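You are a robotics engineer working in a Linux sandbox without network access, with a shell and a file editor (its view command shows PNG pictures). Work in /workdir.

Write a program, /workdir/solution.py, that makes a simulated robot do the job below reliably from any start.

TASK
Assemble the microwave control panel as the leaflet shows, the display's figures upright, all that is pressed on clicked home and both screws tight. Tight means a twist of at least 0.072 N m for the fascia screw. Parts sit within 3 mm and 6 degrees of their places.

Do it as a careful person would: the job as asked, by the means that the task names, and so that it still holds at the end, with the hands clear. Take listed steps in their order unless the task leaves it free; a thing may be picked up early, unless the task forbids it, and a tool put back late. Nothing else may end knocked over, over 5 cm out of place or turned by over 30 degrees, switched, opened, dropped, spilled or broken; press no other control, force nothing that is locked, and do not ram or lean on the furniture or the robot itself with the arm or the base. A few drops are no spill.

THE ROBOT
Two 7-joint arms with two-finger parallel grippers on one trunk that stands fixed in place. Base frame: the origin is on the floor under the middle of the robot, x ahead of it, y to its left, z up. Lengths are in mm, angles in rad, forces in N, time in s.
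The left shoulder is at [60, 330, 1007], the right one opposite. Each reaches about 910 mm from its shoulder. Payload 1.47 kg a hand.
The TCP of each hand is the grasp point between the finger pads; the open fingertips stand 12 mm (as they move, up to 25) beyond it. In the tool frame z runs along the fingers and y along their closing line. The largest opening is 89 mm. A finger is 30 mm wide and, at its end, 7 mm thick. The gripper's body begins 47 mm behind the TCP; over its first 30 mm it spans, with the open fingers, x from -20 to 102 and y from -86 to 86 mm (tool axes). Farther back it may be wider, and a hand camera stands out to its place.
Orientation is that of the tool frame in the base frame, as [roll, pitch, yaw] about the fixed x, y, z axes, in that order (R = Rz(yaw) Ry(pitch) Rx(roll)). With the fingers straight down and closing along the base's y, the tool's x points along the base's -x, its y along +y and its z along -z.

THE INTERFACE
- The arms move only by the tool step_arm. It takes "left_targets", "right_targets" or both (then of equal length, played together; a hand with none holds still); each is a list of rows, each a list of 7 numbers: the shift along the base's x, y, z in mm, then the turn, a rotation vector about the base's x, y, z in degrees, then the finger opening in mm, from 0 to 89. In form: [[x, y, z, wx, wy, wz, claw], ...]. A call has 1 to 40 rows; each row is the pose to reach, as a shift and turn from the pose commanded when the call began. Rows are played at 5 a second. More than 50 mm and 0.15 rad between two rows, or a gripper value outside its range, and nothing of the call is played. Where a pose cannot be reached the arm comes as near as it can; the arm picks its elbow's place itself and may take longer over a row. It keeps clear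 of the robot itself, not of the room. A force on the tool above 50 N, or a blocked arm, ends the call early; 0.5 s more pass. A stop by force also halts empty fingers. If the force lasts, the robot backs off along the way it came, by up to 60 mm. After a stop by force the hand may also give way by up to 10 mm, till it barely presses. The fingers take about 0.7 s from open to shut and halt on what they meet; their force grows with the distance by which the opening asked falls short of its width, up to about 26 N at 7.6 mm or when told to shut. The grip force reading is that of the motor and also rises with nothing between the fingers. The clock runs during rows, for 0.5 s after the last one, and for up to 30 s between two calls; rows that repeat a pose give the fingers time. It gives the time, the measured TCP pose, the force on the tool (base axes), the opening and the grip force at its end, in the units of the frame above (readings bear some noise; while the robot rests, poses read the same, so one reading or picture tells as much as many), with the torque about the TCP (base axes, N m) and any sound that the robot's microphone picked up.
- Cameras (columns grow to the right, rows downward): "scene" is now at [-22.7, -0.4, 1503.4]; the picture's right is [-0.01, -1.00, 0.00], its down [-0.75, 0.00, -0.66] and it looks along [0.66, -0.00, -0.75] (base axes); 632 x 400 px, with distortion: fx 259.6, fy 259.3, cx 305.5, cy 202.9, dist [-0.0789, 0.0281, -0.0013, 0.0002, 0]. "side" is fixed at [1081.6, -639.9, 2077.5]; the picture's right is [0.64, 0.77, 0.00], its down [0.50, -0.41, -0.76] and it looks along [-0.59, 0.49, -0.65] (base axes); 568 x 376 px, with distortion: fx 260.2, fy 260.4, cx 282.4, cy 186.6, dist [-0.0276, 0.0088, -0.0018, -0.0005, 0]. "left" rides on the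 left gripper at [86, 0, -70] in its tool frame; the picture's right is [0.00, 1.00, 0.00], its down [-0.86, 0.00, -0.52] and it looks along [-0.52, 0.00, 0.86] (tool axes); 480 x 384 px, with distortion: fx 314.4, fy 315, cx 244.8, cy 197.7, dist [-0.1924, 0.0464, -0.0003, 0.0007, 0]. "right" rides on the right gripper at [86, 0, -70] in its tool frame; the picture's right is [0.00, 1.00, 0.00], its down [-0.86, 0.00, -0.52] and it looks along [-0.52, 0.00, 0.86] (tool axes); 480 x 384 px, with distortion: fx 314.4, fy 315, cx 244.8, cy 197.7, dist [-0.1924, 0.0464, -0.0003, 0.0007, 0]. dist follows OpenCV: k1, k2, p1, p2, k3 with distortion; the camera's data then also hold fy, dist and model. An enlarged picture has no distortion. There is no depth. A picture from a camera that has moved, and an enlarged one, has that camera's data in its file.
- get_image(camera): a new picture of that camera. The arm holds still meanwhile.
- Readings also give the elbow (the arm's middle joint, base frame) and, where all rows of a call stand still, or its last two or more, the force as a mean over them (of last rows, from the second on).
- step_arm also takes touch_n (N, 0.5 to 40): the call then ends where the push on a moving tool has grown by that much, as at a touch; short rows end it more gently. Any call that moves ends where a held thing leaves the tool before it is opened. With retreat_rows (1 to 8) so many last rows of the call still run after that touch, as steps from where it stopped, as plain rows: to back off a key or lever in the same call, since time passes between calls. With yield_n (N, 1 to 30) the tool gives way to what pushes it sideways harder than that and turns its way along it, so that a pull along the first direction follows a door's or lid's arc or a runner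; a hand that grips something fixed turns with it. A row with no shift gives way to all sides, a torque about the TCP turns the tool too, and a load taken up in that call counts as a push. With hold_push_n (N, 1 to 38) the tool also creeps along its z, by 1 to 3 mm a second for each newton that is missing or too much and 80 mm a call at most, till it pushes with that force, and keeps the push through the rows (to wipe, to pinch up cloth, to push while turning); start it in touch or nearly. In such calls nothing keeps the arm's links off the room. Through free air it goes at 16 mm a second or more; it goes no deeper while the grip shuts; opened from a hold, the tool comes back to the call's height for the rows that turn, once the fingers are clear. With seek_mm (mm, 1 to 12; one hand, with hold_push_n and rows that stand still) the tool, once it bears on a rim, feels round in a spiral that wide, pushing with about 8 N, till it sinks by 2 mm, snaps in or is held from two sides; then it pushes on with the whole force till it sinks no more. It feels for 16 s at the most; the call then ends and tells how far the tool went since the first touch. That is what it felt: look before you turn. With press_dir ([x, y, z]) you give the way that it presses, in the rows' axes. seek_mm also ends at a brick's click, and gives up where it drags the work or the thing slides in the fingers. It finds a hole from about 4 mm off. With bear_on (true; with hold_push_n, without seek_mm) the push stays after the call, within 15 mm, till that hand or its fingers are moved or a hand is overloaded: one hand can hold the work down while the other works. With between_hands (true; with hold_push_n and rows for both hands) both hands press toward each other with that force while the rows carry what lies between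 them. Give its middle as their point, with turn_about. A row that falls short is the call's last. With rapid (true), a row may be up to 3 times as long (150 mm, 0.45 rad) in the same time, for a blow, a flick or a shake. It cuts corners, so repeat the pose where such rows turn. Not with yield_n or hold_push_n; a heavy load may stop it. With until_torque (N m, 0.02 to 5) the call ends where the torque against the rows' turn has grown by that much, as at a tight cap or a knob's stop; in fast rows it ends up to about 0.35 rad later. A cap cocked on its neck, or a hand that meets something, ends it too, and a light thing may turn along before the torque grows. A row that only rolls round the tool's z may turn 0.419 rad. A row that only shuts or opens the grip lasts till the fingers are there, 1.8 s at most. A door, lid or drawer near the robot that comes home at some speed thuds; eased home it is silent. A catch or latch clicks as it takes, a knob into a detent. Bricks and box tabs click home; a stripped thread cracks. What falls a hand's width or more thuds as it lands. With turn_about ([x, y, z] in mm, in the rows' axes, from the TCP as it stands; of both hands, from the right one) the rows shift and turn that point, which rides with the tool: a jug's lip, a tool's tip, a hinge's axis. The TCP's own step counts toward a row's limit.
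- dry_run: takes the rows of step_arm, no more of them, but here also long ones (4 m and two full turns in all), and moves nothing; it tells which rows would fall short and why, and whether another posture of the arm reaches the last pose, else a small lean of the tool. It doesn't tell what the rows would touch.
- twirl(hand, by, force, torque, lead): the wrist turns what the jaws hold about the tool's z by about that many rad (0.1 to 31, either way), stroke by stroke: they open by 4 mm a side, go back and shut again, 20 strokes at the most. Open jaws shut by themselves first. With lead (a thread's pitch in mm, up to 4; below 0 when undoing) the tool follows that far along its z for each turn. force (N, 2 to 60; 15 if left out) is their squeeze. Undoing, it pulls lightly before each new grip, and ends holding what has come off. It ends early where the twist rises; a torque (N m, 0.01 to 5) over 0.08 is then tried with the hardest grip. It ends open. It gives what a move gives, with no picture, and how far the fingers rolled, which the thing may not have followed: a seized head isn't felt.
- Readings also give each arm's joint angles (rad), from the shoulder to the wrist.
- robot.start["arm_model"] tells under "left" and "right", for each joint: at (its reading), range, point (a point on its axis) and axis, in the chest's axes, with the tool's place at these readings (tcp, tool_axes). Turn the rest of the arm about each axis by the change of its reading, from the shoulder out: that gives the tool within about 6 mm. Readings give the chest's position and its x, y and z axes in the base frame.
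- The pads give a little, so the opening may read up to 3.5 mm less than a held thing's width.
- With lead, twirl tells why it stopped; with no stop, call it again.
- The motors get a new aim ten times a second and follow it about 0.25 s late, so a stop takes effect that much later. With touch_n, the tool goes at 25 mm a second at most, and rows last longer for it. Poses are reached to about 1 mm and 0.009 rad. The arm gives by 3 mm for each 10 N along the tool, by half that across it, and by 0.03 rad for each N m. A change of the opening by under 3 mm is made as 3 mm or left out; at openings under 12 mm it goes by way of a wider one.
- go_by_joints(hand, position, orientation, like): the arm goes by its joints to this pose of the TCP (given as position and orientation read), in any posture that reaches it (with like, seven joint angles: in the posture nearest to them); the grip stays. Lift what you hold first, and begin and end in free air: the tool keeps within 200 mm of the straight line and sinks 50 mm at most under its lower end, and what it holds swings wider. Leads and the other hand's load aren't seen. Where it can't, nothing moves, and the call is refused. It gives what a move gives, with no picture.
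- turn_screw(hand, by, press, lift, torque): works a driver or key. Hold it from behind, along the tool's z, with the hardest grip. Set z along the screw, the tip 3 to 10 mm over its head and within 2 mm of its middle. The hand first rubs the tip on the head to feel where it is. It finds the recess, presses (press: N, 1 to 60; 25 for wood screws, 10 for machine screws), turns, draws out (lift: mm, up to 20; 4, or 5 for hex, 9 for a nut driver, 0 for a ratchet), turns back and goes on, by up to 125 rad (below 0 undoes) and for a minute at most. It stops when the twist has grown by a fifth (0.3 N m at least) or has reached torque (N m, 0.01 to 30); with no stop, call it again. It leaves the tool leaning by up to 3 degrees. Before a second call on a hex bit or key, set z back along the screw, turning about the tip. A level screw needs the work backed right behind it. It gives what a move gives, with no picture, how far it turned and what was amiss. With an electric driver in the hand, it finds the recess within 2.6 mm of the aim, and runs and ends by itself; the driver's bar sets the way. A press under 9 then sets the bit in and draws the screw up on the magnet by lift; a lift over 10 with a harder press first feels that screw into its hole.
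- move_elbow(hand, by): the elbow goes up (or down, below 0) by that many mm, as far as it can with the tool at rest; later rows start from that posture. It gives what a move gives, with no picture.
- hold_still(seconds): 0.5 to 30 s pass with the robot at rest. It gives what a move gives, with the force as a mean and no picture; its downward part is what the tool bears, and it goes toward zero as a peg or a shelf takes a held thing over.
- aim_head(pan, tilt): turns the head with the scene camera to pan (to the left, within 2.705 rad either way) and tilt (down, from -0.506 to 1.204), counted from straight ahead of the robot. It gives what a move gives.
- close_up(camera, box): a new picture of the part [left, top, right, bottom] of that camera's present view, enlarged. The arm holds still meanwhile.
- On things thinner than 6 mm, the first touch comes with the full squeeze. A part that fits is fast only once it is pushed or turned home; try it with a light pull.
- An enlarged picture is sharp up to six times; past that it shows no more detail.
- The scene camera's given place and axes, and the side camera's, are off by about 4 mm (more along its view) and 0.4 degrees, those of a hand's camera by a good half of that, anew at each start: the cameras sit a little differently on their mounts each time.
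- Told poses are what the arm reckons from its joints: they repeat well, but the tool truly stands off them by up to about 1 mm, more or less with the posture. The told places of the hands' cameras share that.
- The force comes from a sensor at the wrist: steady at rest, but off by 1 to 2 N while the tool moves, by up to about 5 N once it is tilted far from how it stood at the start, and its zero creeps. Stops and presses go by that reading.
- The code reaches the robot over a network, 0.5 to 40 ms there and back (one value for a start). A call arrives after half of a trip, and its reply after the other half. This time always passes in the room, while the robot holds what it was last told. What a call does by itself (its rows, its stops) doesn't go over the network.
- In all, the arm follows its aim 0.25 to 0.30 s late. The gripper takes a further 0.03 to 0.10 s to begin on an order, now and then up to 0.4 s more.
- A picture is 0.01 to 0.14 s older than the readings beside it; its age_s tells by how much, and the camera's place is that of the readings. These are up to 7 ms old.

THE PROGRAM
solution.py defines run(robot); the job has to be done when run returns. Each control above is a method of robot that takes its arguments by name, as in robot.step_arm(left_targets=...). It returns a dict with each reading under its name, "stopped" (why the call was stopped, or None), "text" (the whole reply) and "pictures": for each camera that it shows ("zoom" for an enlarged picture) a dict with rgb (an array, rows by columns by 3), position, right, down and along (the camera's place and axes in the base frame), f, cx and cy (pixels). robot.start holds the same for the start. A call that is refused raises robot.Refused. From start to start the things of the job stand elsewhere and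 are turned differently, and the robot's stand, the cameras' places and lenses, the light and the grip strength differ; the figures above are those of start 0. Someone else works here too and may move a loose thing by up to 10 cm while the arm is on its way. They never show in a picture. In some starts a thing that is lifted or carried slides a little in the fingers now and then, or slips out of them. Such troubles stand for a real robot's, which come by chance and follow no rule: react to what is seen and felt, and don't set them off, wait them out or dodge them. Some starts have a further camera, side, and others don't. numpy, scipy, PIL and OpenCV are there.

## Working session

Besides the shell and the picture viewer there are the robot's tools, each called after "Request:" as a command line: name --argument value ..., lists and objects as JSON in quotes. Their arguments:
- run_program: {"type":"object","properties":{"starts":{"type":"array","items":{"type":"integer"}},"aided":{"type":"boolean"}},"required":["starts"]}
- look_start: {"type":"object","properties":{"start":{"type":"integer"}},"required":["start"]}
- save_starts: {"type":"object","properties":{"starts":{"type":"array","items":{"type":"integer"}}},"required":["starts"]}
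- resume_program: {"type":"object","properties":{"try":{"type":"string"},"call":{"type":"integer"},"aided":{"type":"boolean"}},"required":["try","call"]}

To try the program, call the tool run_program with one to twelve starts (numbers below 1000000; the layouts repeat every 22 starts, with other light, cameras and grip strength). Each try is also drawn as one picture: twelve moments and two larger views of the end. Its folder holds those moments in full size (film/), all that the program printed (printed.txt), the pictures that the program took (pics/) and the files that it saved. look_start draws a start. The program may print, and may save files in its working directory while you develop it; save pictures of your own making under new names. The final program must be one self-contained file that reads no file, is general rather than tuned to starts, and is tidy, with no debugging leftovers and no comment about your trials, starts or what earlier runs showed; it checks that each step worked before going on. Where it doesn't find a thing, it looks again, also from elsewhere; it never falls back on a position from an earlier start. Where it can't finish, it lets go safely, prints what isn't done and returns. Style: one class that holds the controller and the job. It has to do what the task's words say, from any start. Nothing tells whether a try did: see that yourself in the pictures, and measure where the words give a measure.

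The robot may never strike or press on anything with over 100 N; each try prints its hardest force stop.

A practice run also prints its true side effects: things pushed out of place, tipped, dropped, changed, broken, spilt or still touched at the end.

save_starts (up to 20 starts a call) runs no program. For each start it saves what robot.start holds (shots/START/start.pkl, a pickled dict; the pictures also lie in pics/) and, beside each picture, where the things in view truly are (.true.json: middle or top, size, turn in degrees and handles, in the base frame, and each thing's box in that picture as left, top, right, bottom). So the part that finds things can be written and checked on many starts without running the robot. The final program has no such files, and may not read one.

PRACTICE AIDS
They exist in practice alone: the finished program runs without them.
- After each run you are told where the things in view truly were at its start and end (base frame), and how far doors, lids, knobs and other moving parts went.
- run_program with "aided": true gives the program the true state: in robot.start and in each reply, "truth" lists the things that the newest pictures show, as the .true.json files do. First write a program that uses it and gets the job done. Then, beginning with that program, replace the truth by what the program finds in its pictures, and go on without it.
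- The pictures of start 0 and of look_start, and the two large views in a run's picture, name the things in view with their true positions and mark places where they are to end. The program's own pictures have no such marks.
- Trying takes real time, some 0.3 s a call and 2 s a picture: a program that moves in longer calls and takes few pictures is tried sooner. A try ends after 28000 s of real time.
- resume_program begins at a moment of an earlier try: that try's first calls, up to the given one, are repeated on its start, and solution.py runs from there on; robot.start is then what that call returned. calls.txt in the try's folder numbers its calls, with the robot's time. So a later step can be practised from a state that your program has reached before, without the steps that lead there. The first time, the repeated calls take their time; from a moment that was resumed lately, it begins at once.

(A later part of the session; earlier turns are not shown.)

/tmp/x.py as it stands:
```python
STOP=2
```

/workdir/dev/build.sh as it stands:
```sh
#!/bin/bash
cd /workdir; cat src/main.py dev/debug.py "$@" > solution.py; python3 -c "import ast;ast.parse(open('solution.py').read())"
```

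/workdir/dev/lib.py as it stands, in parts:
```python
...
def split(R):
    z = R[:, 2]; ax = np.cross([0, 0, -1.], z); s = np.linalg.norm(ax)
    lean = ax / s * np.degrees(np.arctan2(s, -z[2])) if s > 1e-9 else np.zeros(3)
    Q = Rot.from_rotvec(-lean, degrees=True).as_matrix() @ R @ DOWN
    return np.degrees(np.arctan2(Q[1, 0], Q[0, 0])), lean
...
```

```bash
cd /workdir; sed -n 820,1205p src/main.py
```

```text
            self.lower(hand, goal, 6)
        elif self.play({hand: self.way(self.aim[hand], above, 10) + self.way(above, goal, 5)}, touch_n=4):
            raise RuntimeError(f"the fingers met something over the {part.name}")
        if abs(self.grip(hand, 0) - plan.span) > 2.5:
            self.grip(hand, plan.span + 10)
            raise RuntimeError(f"the fingers did not get the {part.name}")
        part.in_hand, part.span = inv(self.pose(hand)) @ part.pose, plan.span
        part.in_hand[1, 3] = inv(plan.grip)[1, 3]
        self.held[hand] = part
        self.measure_held(hand, carried=False)
        self.rise(hand, 45)

    def measure_held(self, hand, carried):
        """Measures how the part sits in the fingers: shutting shifts it along their pads, and while
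        it is carried it may slide down."""
        part = self.held[hand]
        _, _, size, _, _, height = part.shape[0]
        view = self.look(hand, carry(self.pose(hand) @ part.in_hand, (0, 0, height / 2)), 14 + 0.8 * size)
        view.blockers.pop()
        pads = inv(part.in_hand) @ shift(z=18)
        pivot = shift(*pads[:3, 3]) @ spin(z=np.degrees(np.arctan2(-pads[0, 1], pads[1, 1])))
        slack = (0.4, 0.3, 3, 0.3, 2, 0.5) if carried else (2, 0.3, 0.5, 0.3, 2, 0.5)
        guesses = [view.tool @ part.in_hand @ shift(z=-slide) for slide in range(0, 9 if carried else 1, 2)]
        pose, quality = best(self.fit(part.shape, guess, [view], slack, pivot=pivot) for guess in guesses)
        if quality < 0.3:
            raise RuntimeError(f"the {part.name} does not sit right in the fingers")
        part.in_hand = inv(view.tool) @ pose

    def release(self, hand):
        self.grip(hand, self.held.pop(hand).span + 6)
        self.rise(hand, 36)

    def lower(self, hand, goal, start=14):
        """Lets the hand down onto the goal till it bears, which it must not do above the start height."""
        over, near = shift(z=self.aim[hand][2, 3] - goal[2, 3]) @ goal, shift(z=start) @ goal
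        if self.play({hand: self.way(self.aim[hand], over, 10) + self.way(over, near, 5)}, touch_n=4):
            raise RuntimeError(f"the {hand} hand met something on its way down")
        return self.glide(hand, shift(z=-5) @ goal, 1.5, touch_n=3)

    def set_down(self, hand, place):
        goal = place @ inv(self.held[hand].in_hand)
        self.travel(hand, goal)
        self.glide(hand, shift(z=45) @ goal, 15)
        self.lower(hand, goal)
        self.release(hand)

    @staticmethod
    def free_place(part, y):
        """A pose on the near side of the table with room around it."""
        cost = norm((MAP - (540, y)) * (3, 0.5), axis=2) - 10 * np.minimum(part.room, 32 + min(30, part.shape[0][2]))
        return shift(*MAP[np.unravel_index(cost.argmin(), cost.shape)], TABLE) @ spin(z=-90)

    def tip(self, part):
        """Takes a fallen part from above and sets it down with the hand leaning far over, onto its next side."""
        half_span, _, half_height = self.halves(part, lie_of(part.pose))
        foot, ways = self.middle(part, part.pose) @ shift(z=-half_height), []

        def leaning(tilt):
            tip = shift(0, 4, 2 + 13 * np.sin(np.radians(tilt))) @ spin(x=tilt)
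            return tip @ FINGERS_DOWN @ shift(z=-self.fingertips(2 * half_span))

        for hand, turn, tilt in product(SIDE, EITHER_WAY, (0, 8, 16)):
            tool = foot @ turn @ leaning(tilt)
            if self.reachable(hand, tool):
                ways.append((5 * tilt + abs(self.twist(hand, tool)), hand, inv(part.pose) @ tool))
        if not ways:
            raise RuntimeError(f"no hand reaches the fallen {part.name}")
        _, hand, grip = min(ways, key=lambda way: way[0])
        self.pick(part, SimpleNamespace(hand=hand, grip=grip, span=2 * half_span, turn=UPRIGHT))
        self.set_down(hand, self.free_place(part, 150 * SIDE[hand]) @ leaning(70) @ part.in_hand)

    def retrieve(self, screw, hand):
        """Takes a lying screw by its head with the hand nearly level, which needs it at the table's near edge and
        pointing away. If it is not, lays it there, turned as far toward that as the wrist allows."""
        span, place = 2 * screw.shape[0][2], self.free_place(screw, 150 * SIDE[hand])
        fingers, ways = FINGERS_DOWN @ shift(z=-self.fingertips(span)), []
        level = shift(0, 11, 10.8) @ fingers

        def askew(pose):
            return abs(SIDE[hand] * self.twist(hand, pose @ level) - 32)

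        if (abs(screw.pose - place @ FALLEN_SCREW)[:2, 3] < (25, 120)).all() and askew(screw.pose) < 22:
            return self.pick(screw, SimpleNamespace(hand=hand, grip=level, span=span, turn=UPRIGHT))
        goals = [place @ spin(z=yaw) @ FALLEN_SCREW for yaw in range(0, 360, 15)]
        leans = ((0, 0), (10, 0), (-10, 0), (0, 10), (0, -10))
        for helper, lean, turn, offset in product(SIDE, leans, EITHER_WAY, (0, -8, 8)):
            grip = inv(FALLEN_SCREW) @ shift(y=offset) @ spin(*lean) @ turn @ fingers
            if self.reachable(helper, screw.pose @ grip):
                cost = abs(offset) / 8 + 5 * norm(lean) + self.crowding(screw, screw.pose @ grip, span)
                ways += [(cost + askew(goal), helper, grip, goal)
                         for goal in goals if self.reachable(helper, goal @ grip)]
        if not ways:
            raise RuntimeError("no hand reaches the fallen screw")
        _, helper, grip, goal = min(ways, key=lambda way: way[0])
        self.pick(screw, SimpleNamespace(hand=helper, grip=grip, span=span, turn=UPRIGHT))
        self.set_down(helper, goal)

    def fetch(self, name, seat):
        """Picks a part up so that it can be fitted, after standing it up or bringing it nearer if need be."""
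        for _ in range(6):
            part = self.find_screw() if name == "screw" else self.find(new_part(name))
            if lie_of(part.pose) is ON_RIM:
                self.retrieve(part, "left" if seat[0] < 0 else "right")
            elif lie_of(part.pose) is not UPRIGHT:
                self.tip(part)
            elif plan := self.plan(part, self.panel.pose @ shift(*seat)):
                self.pick(part, plan)
            elif not part.stands and (plan := self.plan(part, self.free_place(part, 0))):
                self.pick(part, plan)
                self.set_down(plan.hand, self.free_place(part, 0))
            else:
                break
            if self.held:
                return
        raise RuntimeError(f"no hand can bring the {name} to its seat")

    def sight(self, hand, hover, *spots):
        """Measures the panel around some spots on it, on the way to a pose in the panel's frame."""
        self.panel.pose = self.locate(hand, self.panel.shape, self.panel.pose, self.panel.pose @ hover, spots, 50)

    # Handling the fascia between both hands

    def approach_end(self, hand, fascia):
        """Measures an end of the fascia and of its seat, and brings the shut hand down beside the former."""
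        side, seat = SIDE[hand], shift(*FASCIA_SEAT)
        for roll, lean in sorted(product(range(8, 47, 2), (20, 28, 36)), key=lambda pair: pair[0] + 2 * pair[1]):
            grip = (shift(-179 * side, 0, 13) @ spin(x=roll) @ spin(y=-lean * side) @ FINGERS_DOWN
                    @ shift(0, -7 * side, -self.fingertips(0)))
            if all(self.stretch(hand, shift(z=height) @ pose @ grip) < REACH - 12
                   for pose in (fascia.pose, self.panel.pose @ seat) for height in (0, 65)):
                break
        else:
            raise RuntimeError("the fascia is out of reach")
        spot = (-140 * side, 0, 25)
        self.grip(hand, 0)
        self.sight(hand, shift(z=55) @ seat @ grip, spot)
        rest = self.locate(hand, fascia.shape, fascia.pose, shift(z=50) @ fascia.pose @ grip, [spot], 50)
        if self.glide(hand, rest @ grip, 5, touch_n=4):
            raise RuntimeError("a hand met something beside the fascia")
        return SimpleNamespace(grip=grip, spot=spot, rest=rest, seat=self.panel.pose @ seat, free=self.force(hand))

    def haul(self, ends, place, height, step=15):
        """Moves the fascia to a height over its "rest" or its "seat", each hand by its own reckoning."""
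        spans = {hand: (self.aim[hand] @ inv(end.grip), shift(z=height) @ getattr(end, place))
                 for hand, end in ends.items()}
        count = max(len(self.way(*span, step)) for span in spans.values())
        if self.play({hand: [pose @ ends[hand].grip for pose in self.way(*span, step, count)]
                      for hand, span in spans.items()}):
            raise RuntimeError("the hands stopped with the fascia")

    def squeeze(self, ends):
        """The force with which the hands press on the fascia's ends."""
        return np.mean([-SIDE[hand] * (self.force(hand) - end.free) @ (self.aim[hand] @ inv(end.grip))[:3, 0]
                        for hand, end in ends.items()])

    def close_in(self, ends, distance):
        paths = {}
        for hand, end in ends.items():
            grip = shift(distance * SIDE[hand]) @ end.grip
            paths[hand], end.grip = self.way(self.aim[hand], self.aim[hand] @ inv(end.grip) @ grip, 50, 3), grip
        self.play(paths)

    def sink(self, ends, place, start):
        """Lets the fascia down from a height till it bears. Returns the height of its higher end."""
        self.haul(ends, place, start, 6)
        free, level = sum(self.force(hand)[2] for hand in ends), {hand: self.pose(hand)[2, 3] for hand in ends}
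        for height in range(start - 4, -10, -4):
            self.haul(ends, place, height)
            if sum(self.force(hand)[2] for hand in ends) - free > 10:
                break
        return start + max(self.pose(hand)[2, 3] - level[hand] for hand in ends)

    def align_fascia(self, ends, fascia):
        """Measures both ends of the carried fascia, and of the housing under them."""
        for hand, end in ends.items():
            pose = self.aim[hand] @ inv(end.grip)
            view = self.look(hand, carry(pose, end.spot), 62)
            pose, quality = self.match(fascia.shape, pose, [view], 6, 1, (3, 3, 0.4, 0.5, 0.2, 0.5))
            if quality < 0.4:
                raise RuntimeError("the fascia does not sit right between the hands")
            end.grip = inv(pose) @ self.aim[hand]
            view.blockers.append((fascia.shape, pose))
            under = end.seat @ inv(shift(*FASCIA_SEAT))
            under, quality = self.match(self.panel.shape, under, [view], 4, 0, (2, 2, 0, 0, 0, 0.1))
            if quality < 0.25:
                raise RuntimeError("the housing is not where it was seen")
            end.seat = under @ shift(*FASCIA_SEAT)

    # The steps

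    def add(self, name, seat):
        self.panel.shape = self.panel.shape + placed(KINDS[name]["shape"], *seat)
        if name in ("board", "fascia"):
            self.panel.colours += KINDS[name]["colours"]

    def survey(self):
        self.find(self.panel)
        for hand in ("right", "left"):
            self.calibrate(hand)

    def insert(self, seat):
        """Sets a part into its seat or onto its peg, feeling for it if it does not go in at once."""
        name = self.names[seat]
        if not self.held:
            self.fetch(name, seat)
        (hand, part), = self.held.items()
        if name == "board":
            self.sight(hand, shift(z=125) @ inv(part.in_hand), *SCREW_SEATS.values())
        else:
            self.sight(hand, shift(*seat[:2], max(64, seat[2] + 25)) @ inv(part.in_hand), seat)
        self.measure_held(hand, carried=True)
        goal, clicks = self.panel.pose @ shift(*seat) @ inv(part.in_hand), self.clicks
        self.lower(hand, goal)
        if name != "board":
            view = self.look(hand, carry(self.panel.pose, seat), 100)
            if self.fit(self.panel.shape, self.panel.pose, [view], (2, 2, 1, 0, 0, 1))[1] < 0.25:
                raise RuntimeError("the panel is no longer under the hand")
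        stuck = False
        for _ in range(4):
            if stuck:
                self.play({hand: [self.aim[hand]] * 2}, hold_push_n=5, seek_mm=3, press_dir=DOWN)
            before = self.pose(hand)[2, 3]
            self.push(hand, part.push)
            after, self.clicked = self.pose(hand)[2, 3], self.clicks > clicks
            aside = norm(change(goal, self.pose(hand))[:2])
            if self.clicked or aside < 8 and -6 < after - goal[2, 3] < part.within:
                break
            stuck = before - after < 2
        else:
            raise RuntimeError(f"the {name} does not go into its seat")
        self.release(hand)
        self.add(name, seat)

    def press_home(self, seat):
        """Presses on the part that was set in last with shut fingers, unless it has clicked already."""
        if self.clicked:
            return
        name, clicks = self.names[seat], self.clicks
        hand, pose = self.plan_press(KINDS[name]["shape"], seat)
        self.park(OTHER[hand])
        self.grip(hand, 0)
        self.sight(hand, shift(z=35) @ pose, seat)
        if not self.lower(hand, self.panel.pose @ pose, 7):
            raise RuntimeError(f"the {name} is not on its seat")
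        self.press(hand)
        self.rise(hand, 20)
        if self.clicks == clicks:
            raise RuntimeError(f"the {name} did not click")

    def fit_fascia(self):
        """Takes the fascia by its ends between both shut hands and lowers it over the housing."""
        fascia = self.find(new_part("fascia"))
        self.park("right")
        ends = {hand: self.approach_end(hand, fascia) for hand in SIDE}
        closed = 0
        while self.squeeze(ends) < 14 and closed < 36:
            self.close_in(ends, 3)
            closed += 3
        for hand, end in ends.items():
            end.grip = inv(end.rest) @ self.aim[hand]
        try:
            if self.squeeze(ends) < 14:
                raise RuntimeError("the hands did not get the fascia")
            self.haul(ends, "rest", 68)
            for _ in range(TRIES):
                self.haul(ends, "seat", 54)
                self.align_fascia(ends, fascia)
                if abs(self.sink(ends, "seat", 32)) < 3:
                    return self.add("fascia", FASCIA_SEAT)
            raise RuntimeError("the fascia does not go over the housing")
        except RuntimeError:
            self.haul(ends, "seat", 56)
            self.haul(ends, "rest", 68)
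            self.sink(ends, "rest", 8)
            raise
        finally:
            self.close_in(ends, -closed)
            for hand in ends:
                self.rise(hand, 50)

    def tighten(self, hand):
        """Runs a screw down between the fingers, then turns it tight under the pressed fingertips."""
        spot = (SCREW_SEATS[hand][0], 0, FASCIA_TOP)
        face = shift(*spot) @ FINGERS_DOWN @ shift(z=-self.fingertips(16))
        self.park(OTHER[hand])
        self.grip(hand, 16)
        self.sight(hand, shift(z=40) @ face, spot)
        self.lower(hand, self.panel.pose @ face, 6)
        centre = self.aim[hand] @ spin(z=self.twist(hand, self.aim[hand]))
        for _ in range(2 * SCREW_TURNS):
            self.roll(hand, centre, -90)
            got = abs(self.grip(hand, 0) - 2 * SHAPES["screw"][0][2]) < 2.5
            self.roll(hand, centre, 90)
            self.grip(hand, 16)
            if not got:
                raise RuntimeError("the fingers did not get the screw's head")
        self.roll(hand, centre, -60)
        self.rise(hand, 12)
        self.grip(hand, 0)
        self.glide(hand, shift(z=-14) @ self.aim[hand], 1.5, touch_n=3)
        resisted = []
        for torque in (TIGHT, TIGHT) + (1.5 * TIGHT,) * 3:
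            path = [self.aim[hand] @ spin(z=max(0, angle)) for angle in range(-7, 31)]
            resisted.append(self.play({hand: path}, hold_push_n=37, press_dir=self.downward(hand), until_torque=torque))
        self.rise(hand, 30)
        if not any(resisted):
            raise RuntimeError("the screw does not get tight")

    def read_legend(self):
        """Learns which button belongs where from the coloured bars on the fascia."""
        spot = (STEMS[2], 11.2, FASCIA_TOP)
        self.park("left")
        self.grip("right", 89)
        focus = carry(self.panel.pose, spot)
        self.swing("right", self.facing("right", focus, 260, LOOKING_DOWN))
        view = self.look("right", focus, 62)
        pose, quality = self.match(self.panel.shape, self.panel.pose, [view])
        if quality < 0.4:
            raise RuntimeError("the panel is not where it was seen")
        bars = carry(pose, [[(u + along, *spot[1:]) for along in range(-5, 6)] for u in STEMS])
        tones = np.log(self.sample(view.image, self.project(view, view.camera, bars)).mean(1) + 4) @ TONE
        hues = np.array([next(entry[2:] for entry in PALETTE if entry[0] == colour) for colour in BUTTONS])
        for seat, index in zip(BUTTON_SEATS, linear_sum_assignment(tones[:, 1:] @ hues.T, maximize=True)[1]):
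            self.names[seat] = BUTTONS[index] + " button"

    def steps(self):
        """The leaflet's steps in their order, as (what, action, its arguments)."""
        def pressed(what, seat):
            yield f"set {what} on", self.insert, seat
            yield f"click {what} home", self.press_home, seat

        yield "find the housing", self.survey
        yield "lay the board in", self.insert, BOARD_SEAT
        for seat, name in BOARD_PARTS.items():
            yield from pressed(f"a {name}", seat)
        yield "fit the fascia", self.fit_fascia
        for side, seat in SCREW_SEATS.items():
            yield f"set the {side} screw in", self.insert, seat
        for side in SCREW_SEATS:
            yield f"tighten the {side} screw", self.tighten, side
        yield "read the buttons' colours", self.read_legend
        for number, seat in enumerate(BUTTON_SEATS, 1):
            yield from pressed(f"button {number}", seat)
        for number, seat in enumerate(KNOB_SEATS, 1):
            yield from pressed(f"knob {number}", seat)

    def lift_hands(self):
        """Takes the hands up, and notes whether a part has slipped out of them."""
        for hand in SIDE:
            self.glide(hand, self.overhead(hand, self.aim[hand]), 15)
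            if hand in self.held and self.state[hand + "_opening"] < 2:
                self.fallen.add(self.held.pop(hand).name)

    def put_back(self):
        for hand, part in list(self.held.items()):
            self.set_down(hand, part.pose)

    def attempt(self, what, action, *arguments):
        """Tries a step several times, with the panel found anew. Returns whether it worked."""
        for count in range(TRIES):
            try:
                if count:
                    self.lift_hands()
                    if count % 2 == 0:
                        self.put_back()
                    self.find(self.panel)
                action(*arguments)
                return True
            except self.troubles as error:
                print(f"Try {count + 1} to {what} failed: {error}.")
        return False

    def run(self):
        steps = list(self.steps())
        while steps and self.attempt(*steps[0]):
            steps.pop(0)
        for action in (self.lift_hands, self.put_back, lambda: self.park("left"), lambda: self.park("right")):
            try:
                action()
            except self.troubles as error:
                print(f"While leaving: {error}.")
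        print("Not done: " + ", ".join(step[0] for step in steps) + "." if steps else "The panel is assembled.")


def run(robot):
    PanelAssembler(robot).run()
```

```bash
cd /workdir; ls runs/070_start21 runs/070_start21/film; ls runs/070_start21/pics | tail -60; tail -90 runs/070_start21/calls.txt | cut -c1-220
```

```text
runs/070_start21:
calls.txt
film
film.png
pics
printed.txt
solution.py

runs/070_start21/film:
00_0s.png
01_19s.png
02_39s.png
03_58s.png
04_75s.png
05_96s.png
06_121s.png
07_143s.png
08_171s.png
09_202s.png
10_241s.png
11_276s.png
128_zoom.json
128_zoom.png
130_zoom.json
130_zoom.png
131_zoom.json
131_zoom.png
135_zoom.json
135_zoom.png
145_zoom.json
145_zoom.png
147_zoom.json
147_zoom.png
155_zoom.json
155_zoom.png
156_zoom.json
156_zoom.png
157_zoom.json
157_zoom.png
158_zoom.json
158_zoom.png
162_zoom.json
162_zoom.png
164_zoom.json
164_zoom.png
172_zoom.json
172_zoom.png
173_zoom.json
173_zoom.png
174_zoom.json
174_zoom.png
175_zoom.json
175_zoom.png
179_zoom.json
179_zoom.png
181_zoom.json
181_zoom.png
189_zoom.json
189_zoom.png
190_zoom.json
190_zoom.png
191_zoom.json
191_zoom.png
192_zoom.json
192_zoom.png
196_zoom.json
196_zoom.png
198_zoom.json
198_zoom.png
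206_zoom.json
206_zoom.png
207_zoom.json
207_zoom.png
208_zoom.json
208_zoom.png
209_zoom.json
209_zoom.png
212_zoom.json
212_zoom.png
214_zoom.json
214_zoom.png
98 138.3 s step_arm
99 138.3 s close_up
100 140.8 s step_arm
101 142.0 s step_arm
102 142.1 s close_up
103 143.2 s step_arm
104 144.4 s step_arm
105 146.9 s go_by_joints
106 147.0 s close_up
107 149.3 s step_arm
108 149.4 s close_up
109 151.3 s close_up
110 154.3 s step_arm
111 157.0 s step_arm
112 157.0 s close_up
113 159.7 s step_arm
114 162.3 s step_arm
115 163.5 s step_arm
116 164.6 s step_arm
117 166.3 s step_arm
118 167.8 s step_arm
119 170.7 s go_by_joints
120 170.7 s close_up
121 173.3 s step_arm
122 173.3 s close_up
123 176.8 s step_arm
124 179.0 s step_arm
125 181.0 s step_arm
126 181.8 s step_arm
127 183.9 s go_by_joints
128 185.7 s step_arm
129 185.7 s close_up
130 187.6 s close_up
131 187.6 s close_up
132 187.7 s close_up
133 191.2 s step_arm
134 194.2 s go_by_joints
135 194.3 s close_up
136 197.0 s step_arm
137 197.0 s close_up
138 199.7 s step_arm
139 201.9 s step_arm
140 203.8 s step_arm
141 204.6 s step_arm
142 206.9 s go_by_joints
143 208.6 s step_arm
144 208.7 s close_up
145 210.6 s close_up
146 210.6 s close_up
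147 210.7 s close_up
148 214.1 s step_arm
149 217.1 s go_by_joints
150 217.1 s close_up
151 219.5 s step_arm
152 219.5 s close_up
153 222.6 s step_arm
154 224.8 s step_arm
155 227.0 s step_arm
156 227.8 s step_arm
157 229.9 s go_by_joints
158 231.5 s step_arm
159 231.5 s close_up
160 233.3 s close_up
161 233.3 s close_up
162 233.4 s close_up
163 237.6 s step_arm
164 240.6 s go_by_joints
165 240.7 s close_up
166 243.1 s step_arm
167 243.1 s close_up
168 245.8 s step_arm
169 247.9 s step_arm
170 249.9 s step_arm
171 250.7 s step_arm
172 252.8 s go_by_joints
173 254.4 s step_arm
174 254.4 s close_up
175 256.1 s close_up
176 256.2 s close_up
177 256.2 s close_up
178 259.3 s step_arm
179 262.3 s go_by_joints
180 262.4 s close_up
181 264.9 s step_arm
182 264.9 s close_up
183 268.4 s step_arm
184 270.5 s step_arm
185 272.5 s step_arm
186 273.3 s step_arm
187 276.4 s go_by_joints
```

View /workdir/runs/070_start21/film.png

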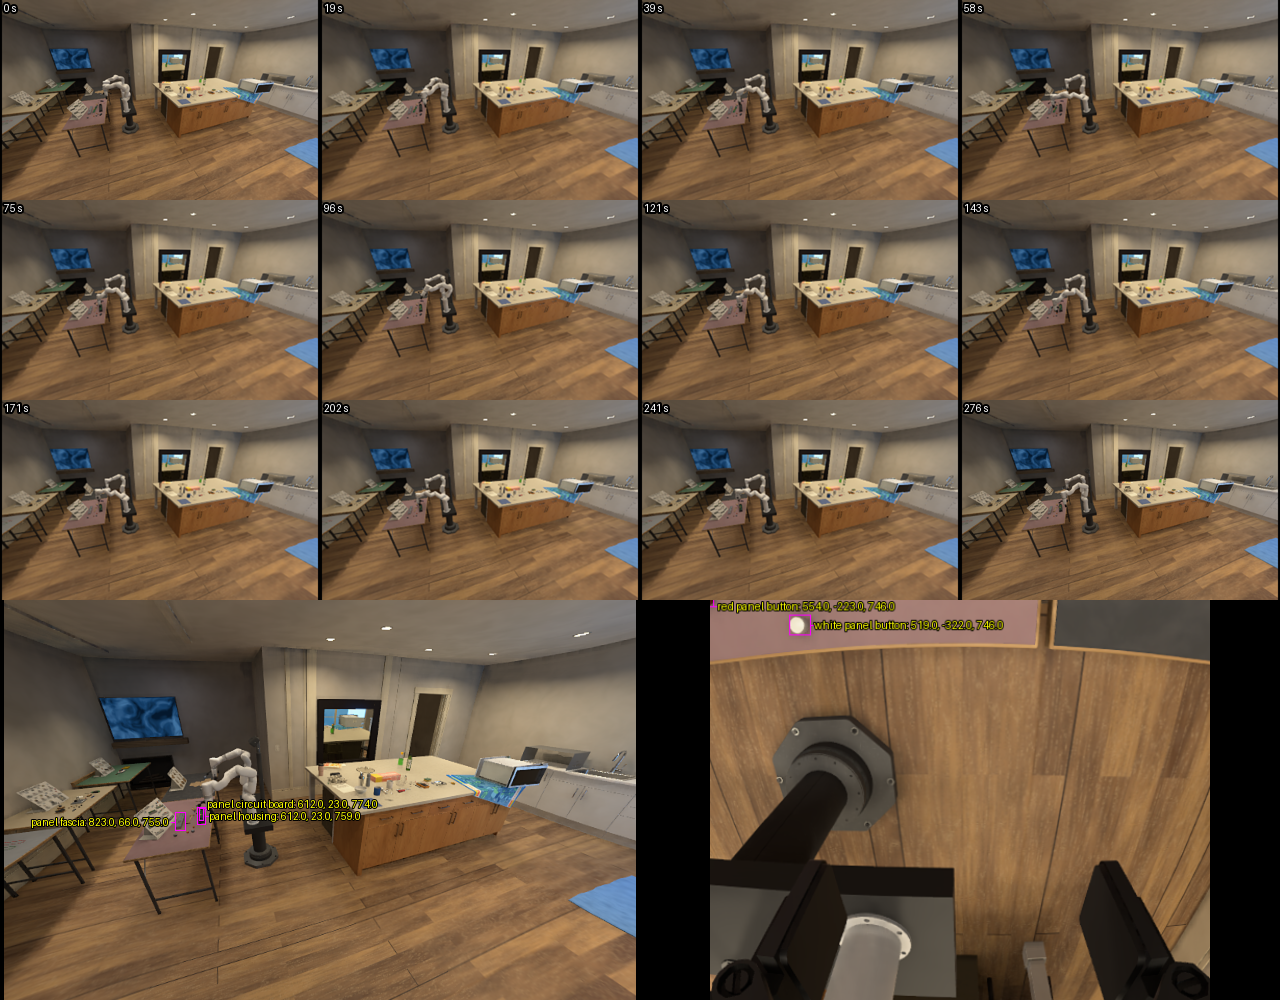

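```bash
cd /workdir; cat dev/b.sh dev/debug.py; cat runs/070_start21/printed.txt; sed -n 60,100p runs/070_start21/calls.txt; ls runs/070_start21/pics | head -5; ls -la runs/070_start21 runs/070_start21/pics | head -40
```

```text
#!/bin/bash
# usage: dev/b.sh "python statements"
echo -e "$1" > /tmp/x.py; /workdir/dev/build.sh /tmp/x.py


import pickle, traceback, time as _time
np.set_printoptions(precision=2, suppress=True, linewidth=200)
def _f(v): return '[' + ' '.join(f'{x:.1f}' for x in np.ravel(v)) + ']'
def _p(T): return f'{_f(T[:3, 3])}@{np.degrees(np.arctan2(T[1, 0], T[0, 0])):.1f}'
class Dev(PanelAssembler):
    def __init__(s, robot):
        s.file = open('log.txt', 'w'); s.n = 0; s.calls = CALLS0; s.depth = 0; s.truth = []; s.t0 = _time.time()
        super().__init__(robot)
    def log(s, *a): print(f"{s.calls:4d} {s.state['t']:6.1f}", *a, file=s.file, flush=True)
    def call(s, control, **k):
        r = super().call(control, **k)
        s.calls += 1
        if r.get('truth'): s.truth = r['truth']
        if k.get('hold_push_n', 0) > 5: s.log('      hold', k['hold_push_n'], _f(s.force('left' if 'left_targets' in k else 'right')))
        if k.get('until_torque'):
            h = 'left' if 'left_targets' in k else 'right'
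            if 'hold_push_n' in k or r.get('stopped'): s.look(h, carry(s.pose(h), (0, 0, 25)), 14)
            s.log('      turn', k['until_torque'], bool(r.get('stopped')), _f(s.force(h)), _near(s, 'screw', s.pose(h))[18:], r.get('stopped'))
        if r.get('heard'): s.log('      HEARD', r['heard'])
        if r.get('stopped') and 'changed by as much' not in r['stopped'] and not k.get('until_torque'): s.log('      STOP', control, r['stopped'][:200])
        if control == 'twirl': h = k['hand']; s.look(h, carry(s.pose(h), (0, 0, 25)), 14); s.log('      twirl', round(k['by'], 1), k.get('lead'), r.get('fingers rolled'), r.get('strokes'), bool(r.get('stopped')), _f(s.force(h)), _near(s, 'screw', s.pose(h))[18:])
        return r
    def overlay(s, view, shape, pose):
        cam, P, N, g, c = s.edges(view, shape, pose, 0.7); im = np.clip(view.image[:, :, ::-1] * 1.3, 0, 255).astype(np.uint8).copy()
        for q, gi, ci in zip(s.project(view, cam, P), g, c): cv2.circle(im, tuple((q * 16).astype(int)), 16, (0, 255, 0) if abs(gi) < .35 and ci > .5 else (0, 0, 255) if ci > .5 else (255, 128, 0), -1, cv2.LINE_AA, 4)
        return im
    def fit(s, shape, pose, views, *a, **k):
        if traceback.extract_stack()[-2].name == 'match': return super().fit(shape, pose, views, *a, **k)
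        if 'pivot' in k and len(views) == 1 and a and a[0][3]:
            r = super().fit(shape, pose, views, *a, **k); s.fits = getattr(s, 'fits', []) + [(r[1], len(getattr(s, 'fits', [])), r[0], shape, pose, views)]; return r
        return s.match(shape, pose, views, *a, fn=PanelAssembler.fit, **k)
    def match(s, shape, pose, views, *a, fn=PanelAssembler.match, **k):
        p, q = fn(s, shape, pose, views, *a, **k); s.n += 1
        who = [f.name for f in traceback.extract_stack() if f.name[0] != '<' and f.name not in ('fit', 'match', 'best')][-1]
        s.log(f'    m{s.n:03d} {who} q={q:.2f}', _p(p), 'd', _f(change(pose, p)))
        cv2.imwrite(f'm{s.n:03d}.jpg', np.hstack([s.overlay(v, shape, p) for v in views[:3]]))
        if KEEP: pickle.dump((shape, pose, [SimpleNamespace(**{**vars(v), 'image': v.image.astype(np.float16)}) for v in views], a, k, s.truth), open(f'm{s.n:03d}.pkl', 'wb'))
        return p, q
    def checkpoint(s, tag):
        pickle.dump({k: v for k, v in vars(s).items() if k not in ('robot', 'file', 'state') and not callable(v)} | {'model': s.robot.start['arm_model']}, open(f'cp{s.calls}.pkl', 'wb')); s.log('CHECKPOINT', tag)
def _wrap(name, show):
    def f(s, *a, **k):
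        try: r = getattr(PanelAssembler, name)(s, *a, **k)
        except Exception as e:
            if name == 'measure_held': _fits(s)
            s.log('  FAIL', name, repr(e)[:200]); raise
        t = show(s, r, *a)
        if t is not None: s.log(' ', name, t)
        return r
    if hasattr(PanelAssembler, name): setattr(Dev, name, f)
def _tilt(T): return np.degrees(np.arccos(np.clip(-T[2, 2], -1, 1)))
def _truth(s, name):
    key = {'board': 'circuit board', 'block': 'block'}.get(name, name.split()[-1])
    return [t for t in s.truth if key in t['name']]
def _near(s, name, T):
    ts = _truth(s, name)
    if not ts: return ''
    t = min(ts, key=lambda t: norm(np.array(t['centre'][:2]) - T[:2, 3]))
    return f"TRUE {t['name']} {_f(t['centre'])}@{t['yaw']} tilt {t.get('tilt')} z {t.get('foot_top_z')}"
def _fits(s):
    fits, s.fits = s.fits, []; q, i, p, shape, _, views = max(fits, key=lambda f: (f[0], -f[1])); s.n += 1
    s.log(f'    m{s.n:03d} measure_held q={q:.2f}', _p(p), 'd', _f(change(fits[0][4], p)), [round(f[0], 2) for f in fits])
    cv2.imwrite(f'm{s.n:03d}.jpg', s.overlay(views[0], shape, p))
def _held(s, r, h, *a):
    _fits(s)
    p = s.held[h]; T = s.pose(h) @ p.in_hand
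    return f'{_p(T)} tilt {np.degrees(np.arccos(min(1, T[2, 2]))):.1f} {_near(s, p.name, T)}'
_wrap('calibrate', lambda s, r, h: f'{h} {s.lens[h] * [1, 1, 1, 1, 1, 1, 100]} {_p(s.panel.pose)}')
_wrap('find', lambda s, r, *a: f'{r.name} {_p(r.pose)} {_near(s, r.name, r.pose)}')
_wrap('retrieve', lambda s, r, *a: 'done')
_wrap('inspect_screw', lambda s, r, h, p, g: f'q {r[1]:.2f} {_p(r[0] @ shift(z=8.4))} {_near(s, p.name, r[0])}')
_wrap('tip', lambda s, r, p: 'done')
_wrap('inspect_small', lambda s, r, h, p, g: f'{p.name} lie {[i for i, l in enumerate(LIES) if l is lie_of(r[0])][0]} q {r[1]:.2f} {_f(s.middle(p, r[0])[:3, 3])} {_near(s, p.name, r[0])}' if p.name in s.fallen else None)
_wrap('legibility', lambda s, r, *a: f'{r:.2f}')
_wrap('read_legend', lambda s, r, *a: [s.names[x].split()[0] for x in BUTTON_SEATS])
_wrap('press', lambda s, r, h: f'0 err {_f(change(s.goal, s.pose(h)))}')
_wrap('measure_held', _held)
_wrap('plan', lambda s, r, part, goal, *a: f'{r.hand} tilt {_tilt(r.grip):.0f} grip {_p(r.grip)} twist {s.twist(r.hand, part.pose @ r.turn @ r.grip):.0f}/{s.twist(r.hand, goal @ r.grip):.0f}' if r else 'NONE')
def _lower(s, r, h, goal, *a):
    s.goal = goal; return f'err {_f(change(goal, s.pose(h)))} F {_f(s.force(h))}'
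_wrap('lower', _lower)
_wrap('plan_press', lambda s, r, *a: f'{r[0]} tilt {_tilt(r[1]):.0f} {_p(r[1])}')
_wrap('push', lambda s, r, h, f, *a: f'{f} err {_f(change(s.goal, s.pose(h)))} F {_f(s.force(h))}')
_wrap('grip', lambda s, r, h, o: f"{r} {s.state[h + '_grip_force']}" if o == 0 else None)
_wrap('close_in', lambda s, r, e, d: f'{d:.1f} -> {s.squeeze(e):.1f}')
_wrap('haul', lambda s, r, e, p, h, *a: f"{p} {h} sq {s.squeeze(e):.1f} L {_f(s.force('left'))} R {_f(s.force('right'))}")
_wrap('sink', lambda s, r, *a: r)
_wrap('approach_end', lambda s, r, h, f: f'{h} tilt {_tilt(r.grip):.0f} rest {_p(r.rest)} seat {_p(r.seat)}')
def _attempt(s, what, action, *a):
    s.step += 1
    if s.step <= s.skip: return True
    if s.step > STOP: raise SystemExit
    s.log('STEP', s.step, what); r = PanelAssembler.attempt(s, what, action, *a); s.checkpoint(f'real {_time.time() - s.t0:.0f}'); return r
Dev.attempt = _attempt; Dev.step = 0; Dev.skip = 0
def restore(robot, path):
    c = pickle.load(open('/workdir/runs/' + path + '.pkl', 'rb')); robot.start['pictures'] = c['optics']; robot.start.setdefault('arm_model', c.get('model'))
    d = Dev(robot); vars(d).update(c); d.clicked = not c['loose'] if 'loose' in c else c['clicked']; d.t0 = _time.time(); d.skip = d.step; d.step = 0; return d
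KEEP = False; CALLS0 = 0; STOP = 99; RESUME = None
def run(robot):
    try: (restore(robot, RESUME) if RESUME else Dev(robot)).run()
    except SystemExit: pass
    except RuntimeError as e: print('GAVE UP', e)
Try 1 to click a buzzer home failed: the buzzer is not on its seat.
Try 2 to click a buzzer home failed: the buzzer is not on its seat.
Try 3 to click a buzzer home failed: the buzzer is not on its seat.
Try 4 to click a buzzer home failed: the buzzer is not on its seat.
Try 5 to click a buzzer home failed: the buzzer is not on its seat.
Not done: click a buzzer home, set a relay on, click a relay home, set a relay on, click a relay home, fit the fascia, set the left screw in, set the right screw in, tighten the left screw, tighten the right screw, read the buttons' colours, set button 1 on, click button 1 home, set button 2 on, click button 2 home, set button 3 on, click button 3 home, set button 4 on, click button 4 home, set button 5 on, click button 5 home, set knob 1 on, click knob 1 home, set knob 2 on, click knob 2 home.
60 87.1 s step_arm
61 89.1 s step_arm
62 90.3 s step_arm
63 91.5 s step_arm
64 93.7 s go_by_joints
65 95.1 s step_arm
66 95.1 s close_up
67 95.5 s close_up
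68 97.4 s step_arm
69 99.1 s go_by_joints
70 99.2 s close_up
71 101.5 s step_arm
72 101.6 s close_up
73 104.2 s step_arm
74 105.5 s step_arm
75 105.6 s close_up
76 106.8 s step_arm
77 108.1 s step_arm
78 111.3 s go_by_joints
79 111.3 s close_up
80 113.7 s step_arm
81 113.7 s close_up
82 114.3 s close_up
83 116.6 s step_arm
84 118.3 s step_arm
85 118.3 s close_up
86 121.0 s step_arm
87 123.6 s step_arm
88 124.5 s step_arm
89 125.8 s step_arm
90 127.0 s step_arm
91 129.1 s go_by_joints
92 130.5 s step_arm
93 130.5 s close_up
94 130.7 s close_up
95 133.9 s step_arm
96 135.9 s go_by_joints
97 135.9 s close_up
98 138.3 s step_arm
99 138.3 s close_up
100 140.8 s step_arm
000_left.json
000_left.png
000_right.json
000_right.png
000_scene.json
runs/070_start21:
total 1324
drwxr-xr-x   4 agent agent    4096 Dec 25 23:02 .
drwxr-xr-x 170 agent agent    4096 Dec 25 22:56 ..
-rw-r--r--   1 agent agent    3885 Jan  1  1970 calls.txt
drwxr-xr-x   2 agent agent    4096 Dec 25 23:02 film
-rw-r--r--   1 agent agent 1261942 Jan  1  1970 film.png
drwxr-xr-x   2 agent agent    4096 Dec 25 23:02 pics
-rw-r--r--   1 agent agent     840 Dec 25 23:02 printed.txt
-rw-r--r--   1 agent agent   64513 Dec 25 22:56 solution.py

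runs/070_start21/pics:
total 21308
drwxr-xr-x 2 agent agent   4096 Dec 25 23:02 .
drwxr-xr-x 4 agent agent   4096 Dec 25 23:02 ..
-rw-r--r-- 1 agent agent    274 Jan  1  1970 000_left.json
-rw-r--r-- 1 agent agent 299536 Jan  1  1970 000_left.png
-rw-r--r-- 1 agent agent    274 Jan  1  1970 000_right.json
-rw-r--r-- 1 agent agent 198754 Jan  1  1970 000_right.png
-rw-r--r-- 1 agent agent    276 Jan  1  1970 000_scene.json
-rw-r--r-- 1 agent agent 404879 Jan  1  1970 000_scene.png
-rw-r--r-- 1 agent agent    275 Jan  1  1970 000_side.json
-rw-r--r-- 1 agent agent 276730 Jan  1  1970 000_side.png
-rw-r--r-- 1 agent agent    193 Jan  1  1970 005_zoom.json
-rw-r--r-- 1 agent agent 305914 Jan  1  1970 005_zoom.png
-rw-r--r-- 1 agent agent    196 Jan  1  1970 006_zoom.json
-rw-r--r-- 1 agent agent 273625 Jan  1  1970 006_zoom.png
-rw-r--r-- 1 agent agent    196 Jan  1  1970 007_zoom.json
-rw-r--r-- 1 agent agent 274046 Jan  1  1970 007_zoom.png
-rw-r--r-- 1 agent agent    197 Jan  1  1970 008_zoom.json
-rw-r--r-- 1 agent agent 279726 Jan  1  1970 008_zoom.png
-rw-r--r-- 1 agent agent    195 Jan  1  1970 012_zoom.json
-rw-r--r-- 1 agent agent 163226 Jan  1  1970 012_zoom.png
-rw-r--r-- 1 agent agent    196 Jan  1  1970 015_zoom.json
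-rw-r--r-- 1 agent agent 163025 Jan  1  1970 015_zoom.png
-rw-r--r-- 1 agent agent    197 Jan  1  1970 017_zoom.json
-rw-r--r-- 1 agent agent 168581 Jan  1  1970 017_zoom.png
-rw-r--r-- 1 agent agent    194 Jan  1  1970 019_zoom.json
-rw-r--r-- 1 agent agent 165250 Jan  1  1970 019_zoom.png
-rw-r--r-- 1 agent agent    201 Jan  1  1970 022_zoom.json
```

```bash
cd /workdir; ls runs/070_start21/pics/*.png | xargs -n1 basename | tr '\n' ' '; grep -c close_up runs/070_start21/calls.txt; python3 - <<'E'
import glob,cv2,numpy as np
calls=[int(l.split()[0]) for l in open('runs/070_start21/calls.txt') if 'close_up' in l]
fs=sorted(glob.glob('runs/070_start21/pics/*_zoom.png'))
print(len(calls),len(fs))
ims=[]
for c,f in zip(calls,fs):
    if 97<=c<=132:
        im=cv2.resize(cv2.imread(f),(400,320)); cv2.putText(im,str(c),(5,25),0,0.8,(0,255,255),2); ims.append(im)
while len(ims)%4: ims.append(0*ims[0])
cv2.imwrite('/tmp/m.png',np.vstack([np.hstack(ims[i:i+4]) for i in range(0,len(ims),4)]))
E
```

```text
000_left.png 000_right.png 000_scene.png 000_side.png 005_zoom.png 006_zoom.png 007_zoom.png 008_zoom.png 012_zoom.png 015_zoom.png 017_zoom.png 019_zoom.png 022_zoom.png 024_zoom.png 028_zoom.png 030_zoom.png 033_zoom.png 035_zoom.png 037_zoom.png 040_zoom.png 042_zoom.png 043_zoom.png 044_zoom.png 045_zoom.png 049_zoom.png 052_zoom.png 055_zoom.png 060_zoom.png 061_zoom.png 064_zoom.png 065_zoom.png 066_zoom.png 080_zoom.png 081_zoom.png 085_zoom.png 088_zoom.png 091_zoom.png 096_zoom.png 098_zoom.png 099_zoom.png 103_zoom.png 113_zoom.png 114_zoom.png 117_zoom.png 120_zoom.png 123_zoom.png 128_zoom.png 130_zoom.png 131_zoom.png 135_zoom.png 145_zoom.png 147_zoom.png 155_zoom.png 156_zoom.png 157_zoom.png 158_zoom.png 162_zoom.png 164_zoom.png 172_zoom.png 173_zoom.png 174_zoom.png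 175_zoom.png 179_zoom.png 181_zoom.png 189_zoom.png 190_zoom.png 191_zoom.png 192_zoom.png 196_zoom.png 198_zoom.png 206_zoom.png 207_zoom.png 208_zoom.png 209_zoom.png 212_zoom.png 214_zoom.png 72
72 72
```

View /tmp/m.png

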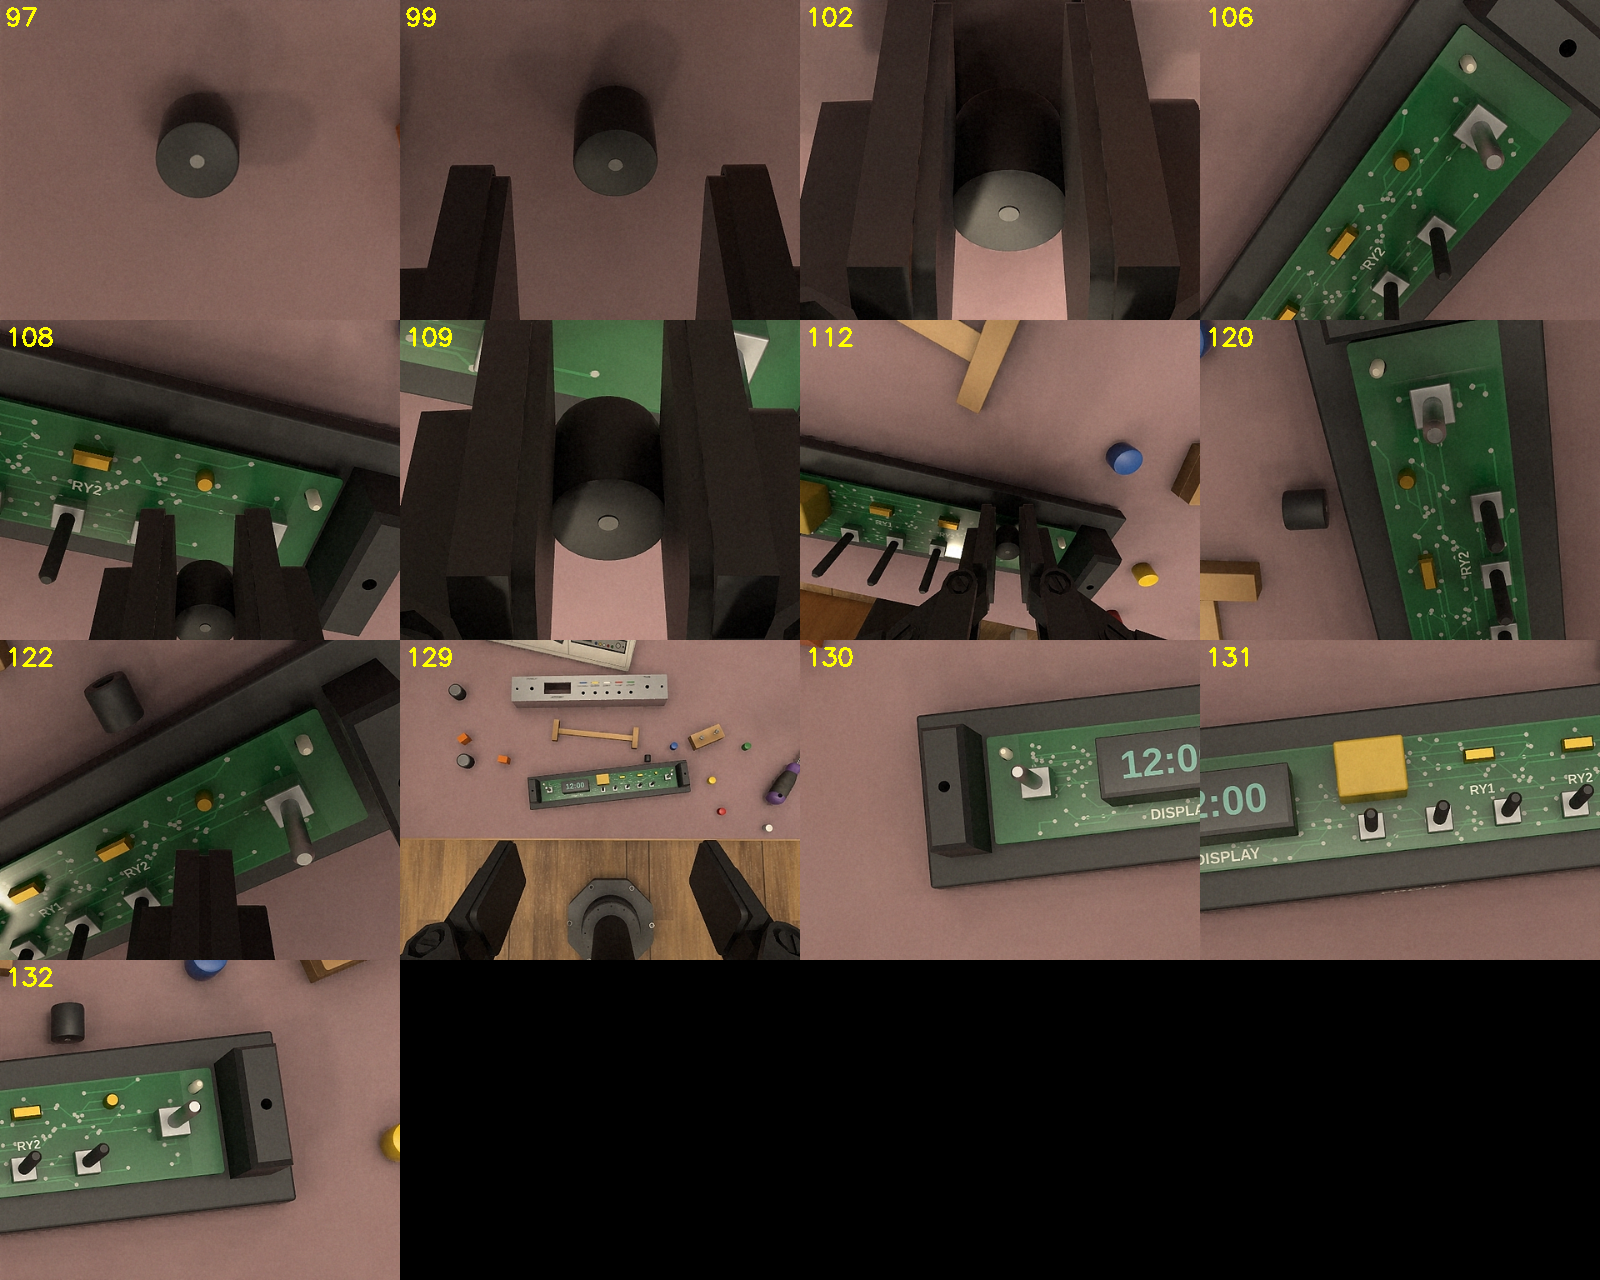

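```bash
cd /workdir; cat > solution.py <<'E'
import numpy as np
def run(robot):
    s = robot.start
    print({k: v for k, v in s.items() if k.startswith('right') or k in ('t','stopped','heard')})
    print(s.get('text'))
    r = robot.close_up(camera='right', box=[170, 130, 320, 250])
    r = robot.close_up(camera='left', box=[0, 0, 480, 384])
    r = robot.close_up(camera='scene', box=[300, 150, 400, 215])
E
cat runs/070_start21/pics/131_zoom.json; echo; cat runs/070_start21/pics/135_zoom.json
```

```text
{"position": [725.5, -41.9, 901.7], "right": [0.3662, -0.9306, -0.0001], "down": [-0.7956, -0.3131, 0.5187], "along": [-0.4827, -0.1898, -0.8549], "f": 1196.0, "cx": 237.6, "cy": -130.9, "age_s": 0.097}
{"position": [727.0, -43.4, 860.3], "right": [0.3665, -0.9304, -0.0004], "down": [-0.7952, -0.3135, 0.5191], "along": [-0.4831, -0.1899, -0.8547], "f": 257.0, "cx": 246.3, "cy": 197.9, "age_s": 0.097}
```

Request:
resume_program --try "070_start21" --call 111

```text
start 21: the program ran to its end; ended at 157 s after 3 calls; force stops 0; side effects: cp buzzer is still touched; picture: runs/071_start21/film.png
truly, at the start (base frame, mm): panel housing middle [612.0, 23.0, 759.0], turned -83.0 degrees; panel circuit board middle [728.0, 54.0, 768.0], turned -96.0 degrees; panel fascia middle [823.0, 66.0, 755.0], turned -89.0 degrees; display module middle [581.0, 326.0, 751.0], turned -119.0 degrees; plug-in relay middle [667.0, 255.0, 748.0], turned -100.0 degrees; plug-in relay middle [714.0, 346.0, 748.0], turned -52.0 degrees; buzzer middle [640.0, 292.0, 747.0], turned -93.0 degrees; blue panel button middle [701.0, -122.0, 746.0], turned -78.0 degrees; yellow panel button middle [623.0, -204.0, 746.0], turned -111.0 degrees; white panel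 button middle [519.0, -322.0, 746.0], turned -90.0 degrees; red panel button middle [554.0, -223.0, 746.0], turned -68.0 degrees; green panel button middle [700.0, -286.0, 746.0], turned -70.0 degrees; panel knob middle [664.0, 341.0, 748.0], turned -59.0 degrees; panel knob middle [824.0, 368.0, 748.0], turned -75.0 degrees; fascia screw middle [713.0, -178.0, 757.0], turned -67.0 degrees; fascia screw middle [728.0, -212.0, 757.0], turned -67.0 degrees
truly, at the end (base frame, mm): panel housing middle [612.0, 23.0, 759.0], turned -83.0 degrees; panel circuit board middle [612.0, 23.0, 774.0], turned -83.0 degrees; panel fascia middle [823.0, 66.0, 755.0], turned -89.0 degrees; display module middle [604.0, 93.0, 769.0], turned -83.0 degrees; plug-in relay middle [667.0, 255.0, 748.0], turned -100.0 degrees; plug-in relay middle [714.0, 346.0, 748.0], turned -52.0 degrees; buzzer middle [639.0, -77.0, 770.0], turned -41.0 degrees; blue panel button middle [701.0, -122.0, 746.0], turned -78.0 degrees; yellow panel button middle [623.0, -204.0, 746.0], turned -111.0 degrees; white panel button middle [519.0, -322.0, 746.0], turned -90.0 degrees; red panel button middle [554.0, -223.0, 746.0], turned -68.0 degrees; green panel button middle [700.0, -286.0, 746.0], turned -70.0 degrees; panel knob middle [664.0, 341.0, 748.0], turned -59.0 degrees; panel knob middle [824.0, 368.0, 748.0], turned -75.0 degrees; fascia screw middle [713.0, -178.0, 757.0], turned -67.0 degrees; fascia screw middle [728.0, -212.0, 757.0], turned -67.0 degrees
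{'stopped': "stopped in row 11 (left hand): the force on the tool changed by as much as was asked; the commanded pose now lies on the row's line, as far along as the tool got", 't': 157.0, 'right_position': [429.7, -480.2, 1000.1], 'right_orientation': [-3.138, -0.002, 0.003], 'right_ft_force': [0.2, 0.2, -0.4], 'right_torque': [-0.03, 0.03, -0.02], 'right_opening': 88.7, 'right_grip_force': 0.2, 'right_joint angles': [-0.367, -0.257, -0.019, 2.211, -0.002, 1.185, -0.387], 'right_elbow': [38.0, -322.9, 1304.1]}
t: 157.0
left_position: [647.5, -74.7, 790.0]
left_orientation: [-3.141, 0.002, 0.375]
left_ft_force: [-0.2, 0.2, 1.0]
left_torque: [-0.01, 0.0, 0.0]
left_opening: 13.9
left_grip_force: 27.8
left_joint angles: [0.66, 1.157, -0.143, 0.756, 0.141, 1.237, 0.93]
left_elbow: [293.2, 159.0, 1077.0]
right_position: [429.7, -480.2, 1000.1]
right_orientation: [-3.138, -0.002, 0.003]
right_ft_force: [0.2, 0.2, -0.4]
right_torque: [-0.03, 0.03, -0.02]
right_opening: 88.7
right_grip_force: 0.2
right_joint angles: [-0.367, -0.257, -0.019, 2.211, -0.002, 1.185, -0.387]
right_elbow: [38.0, -322.9, 1304.1]
left joints allow a turn about the tool's z of: [4.189, -2.269]
chest position: [-0.1, 0.0, 1007.0]
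chest axes: [[1.0, 0.0, 0.0], [0.0, 1.0, 0.0], [0.0, 0.0, 1.0]]
stopped in row 11 (left hand): the force on the tool changed by as much as was asked; the commanded pose now lies on the row's line, as far along as the tool got
```

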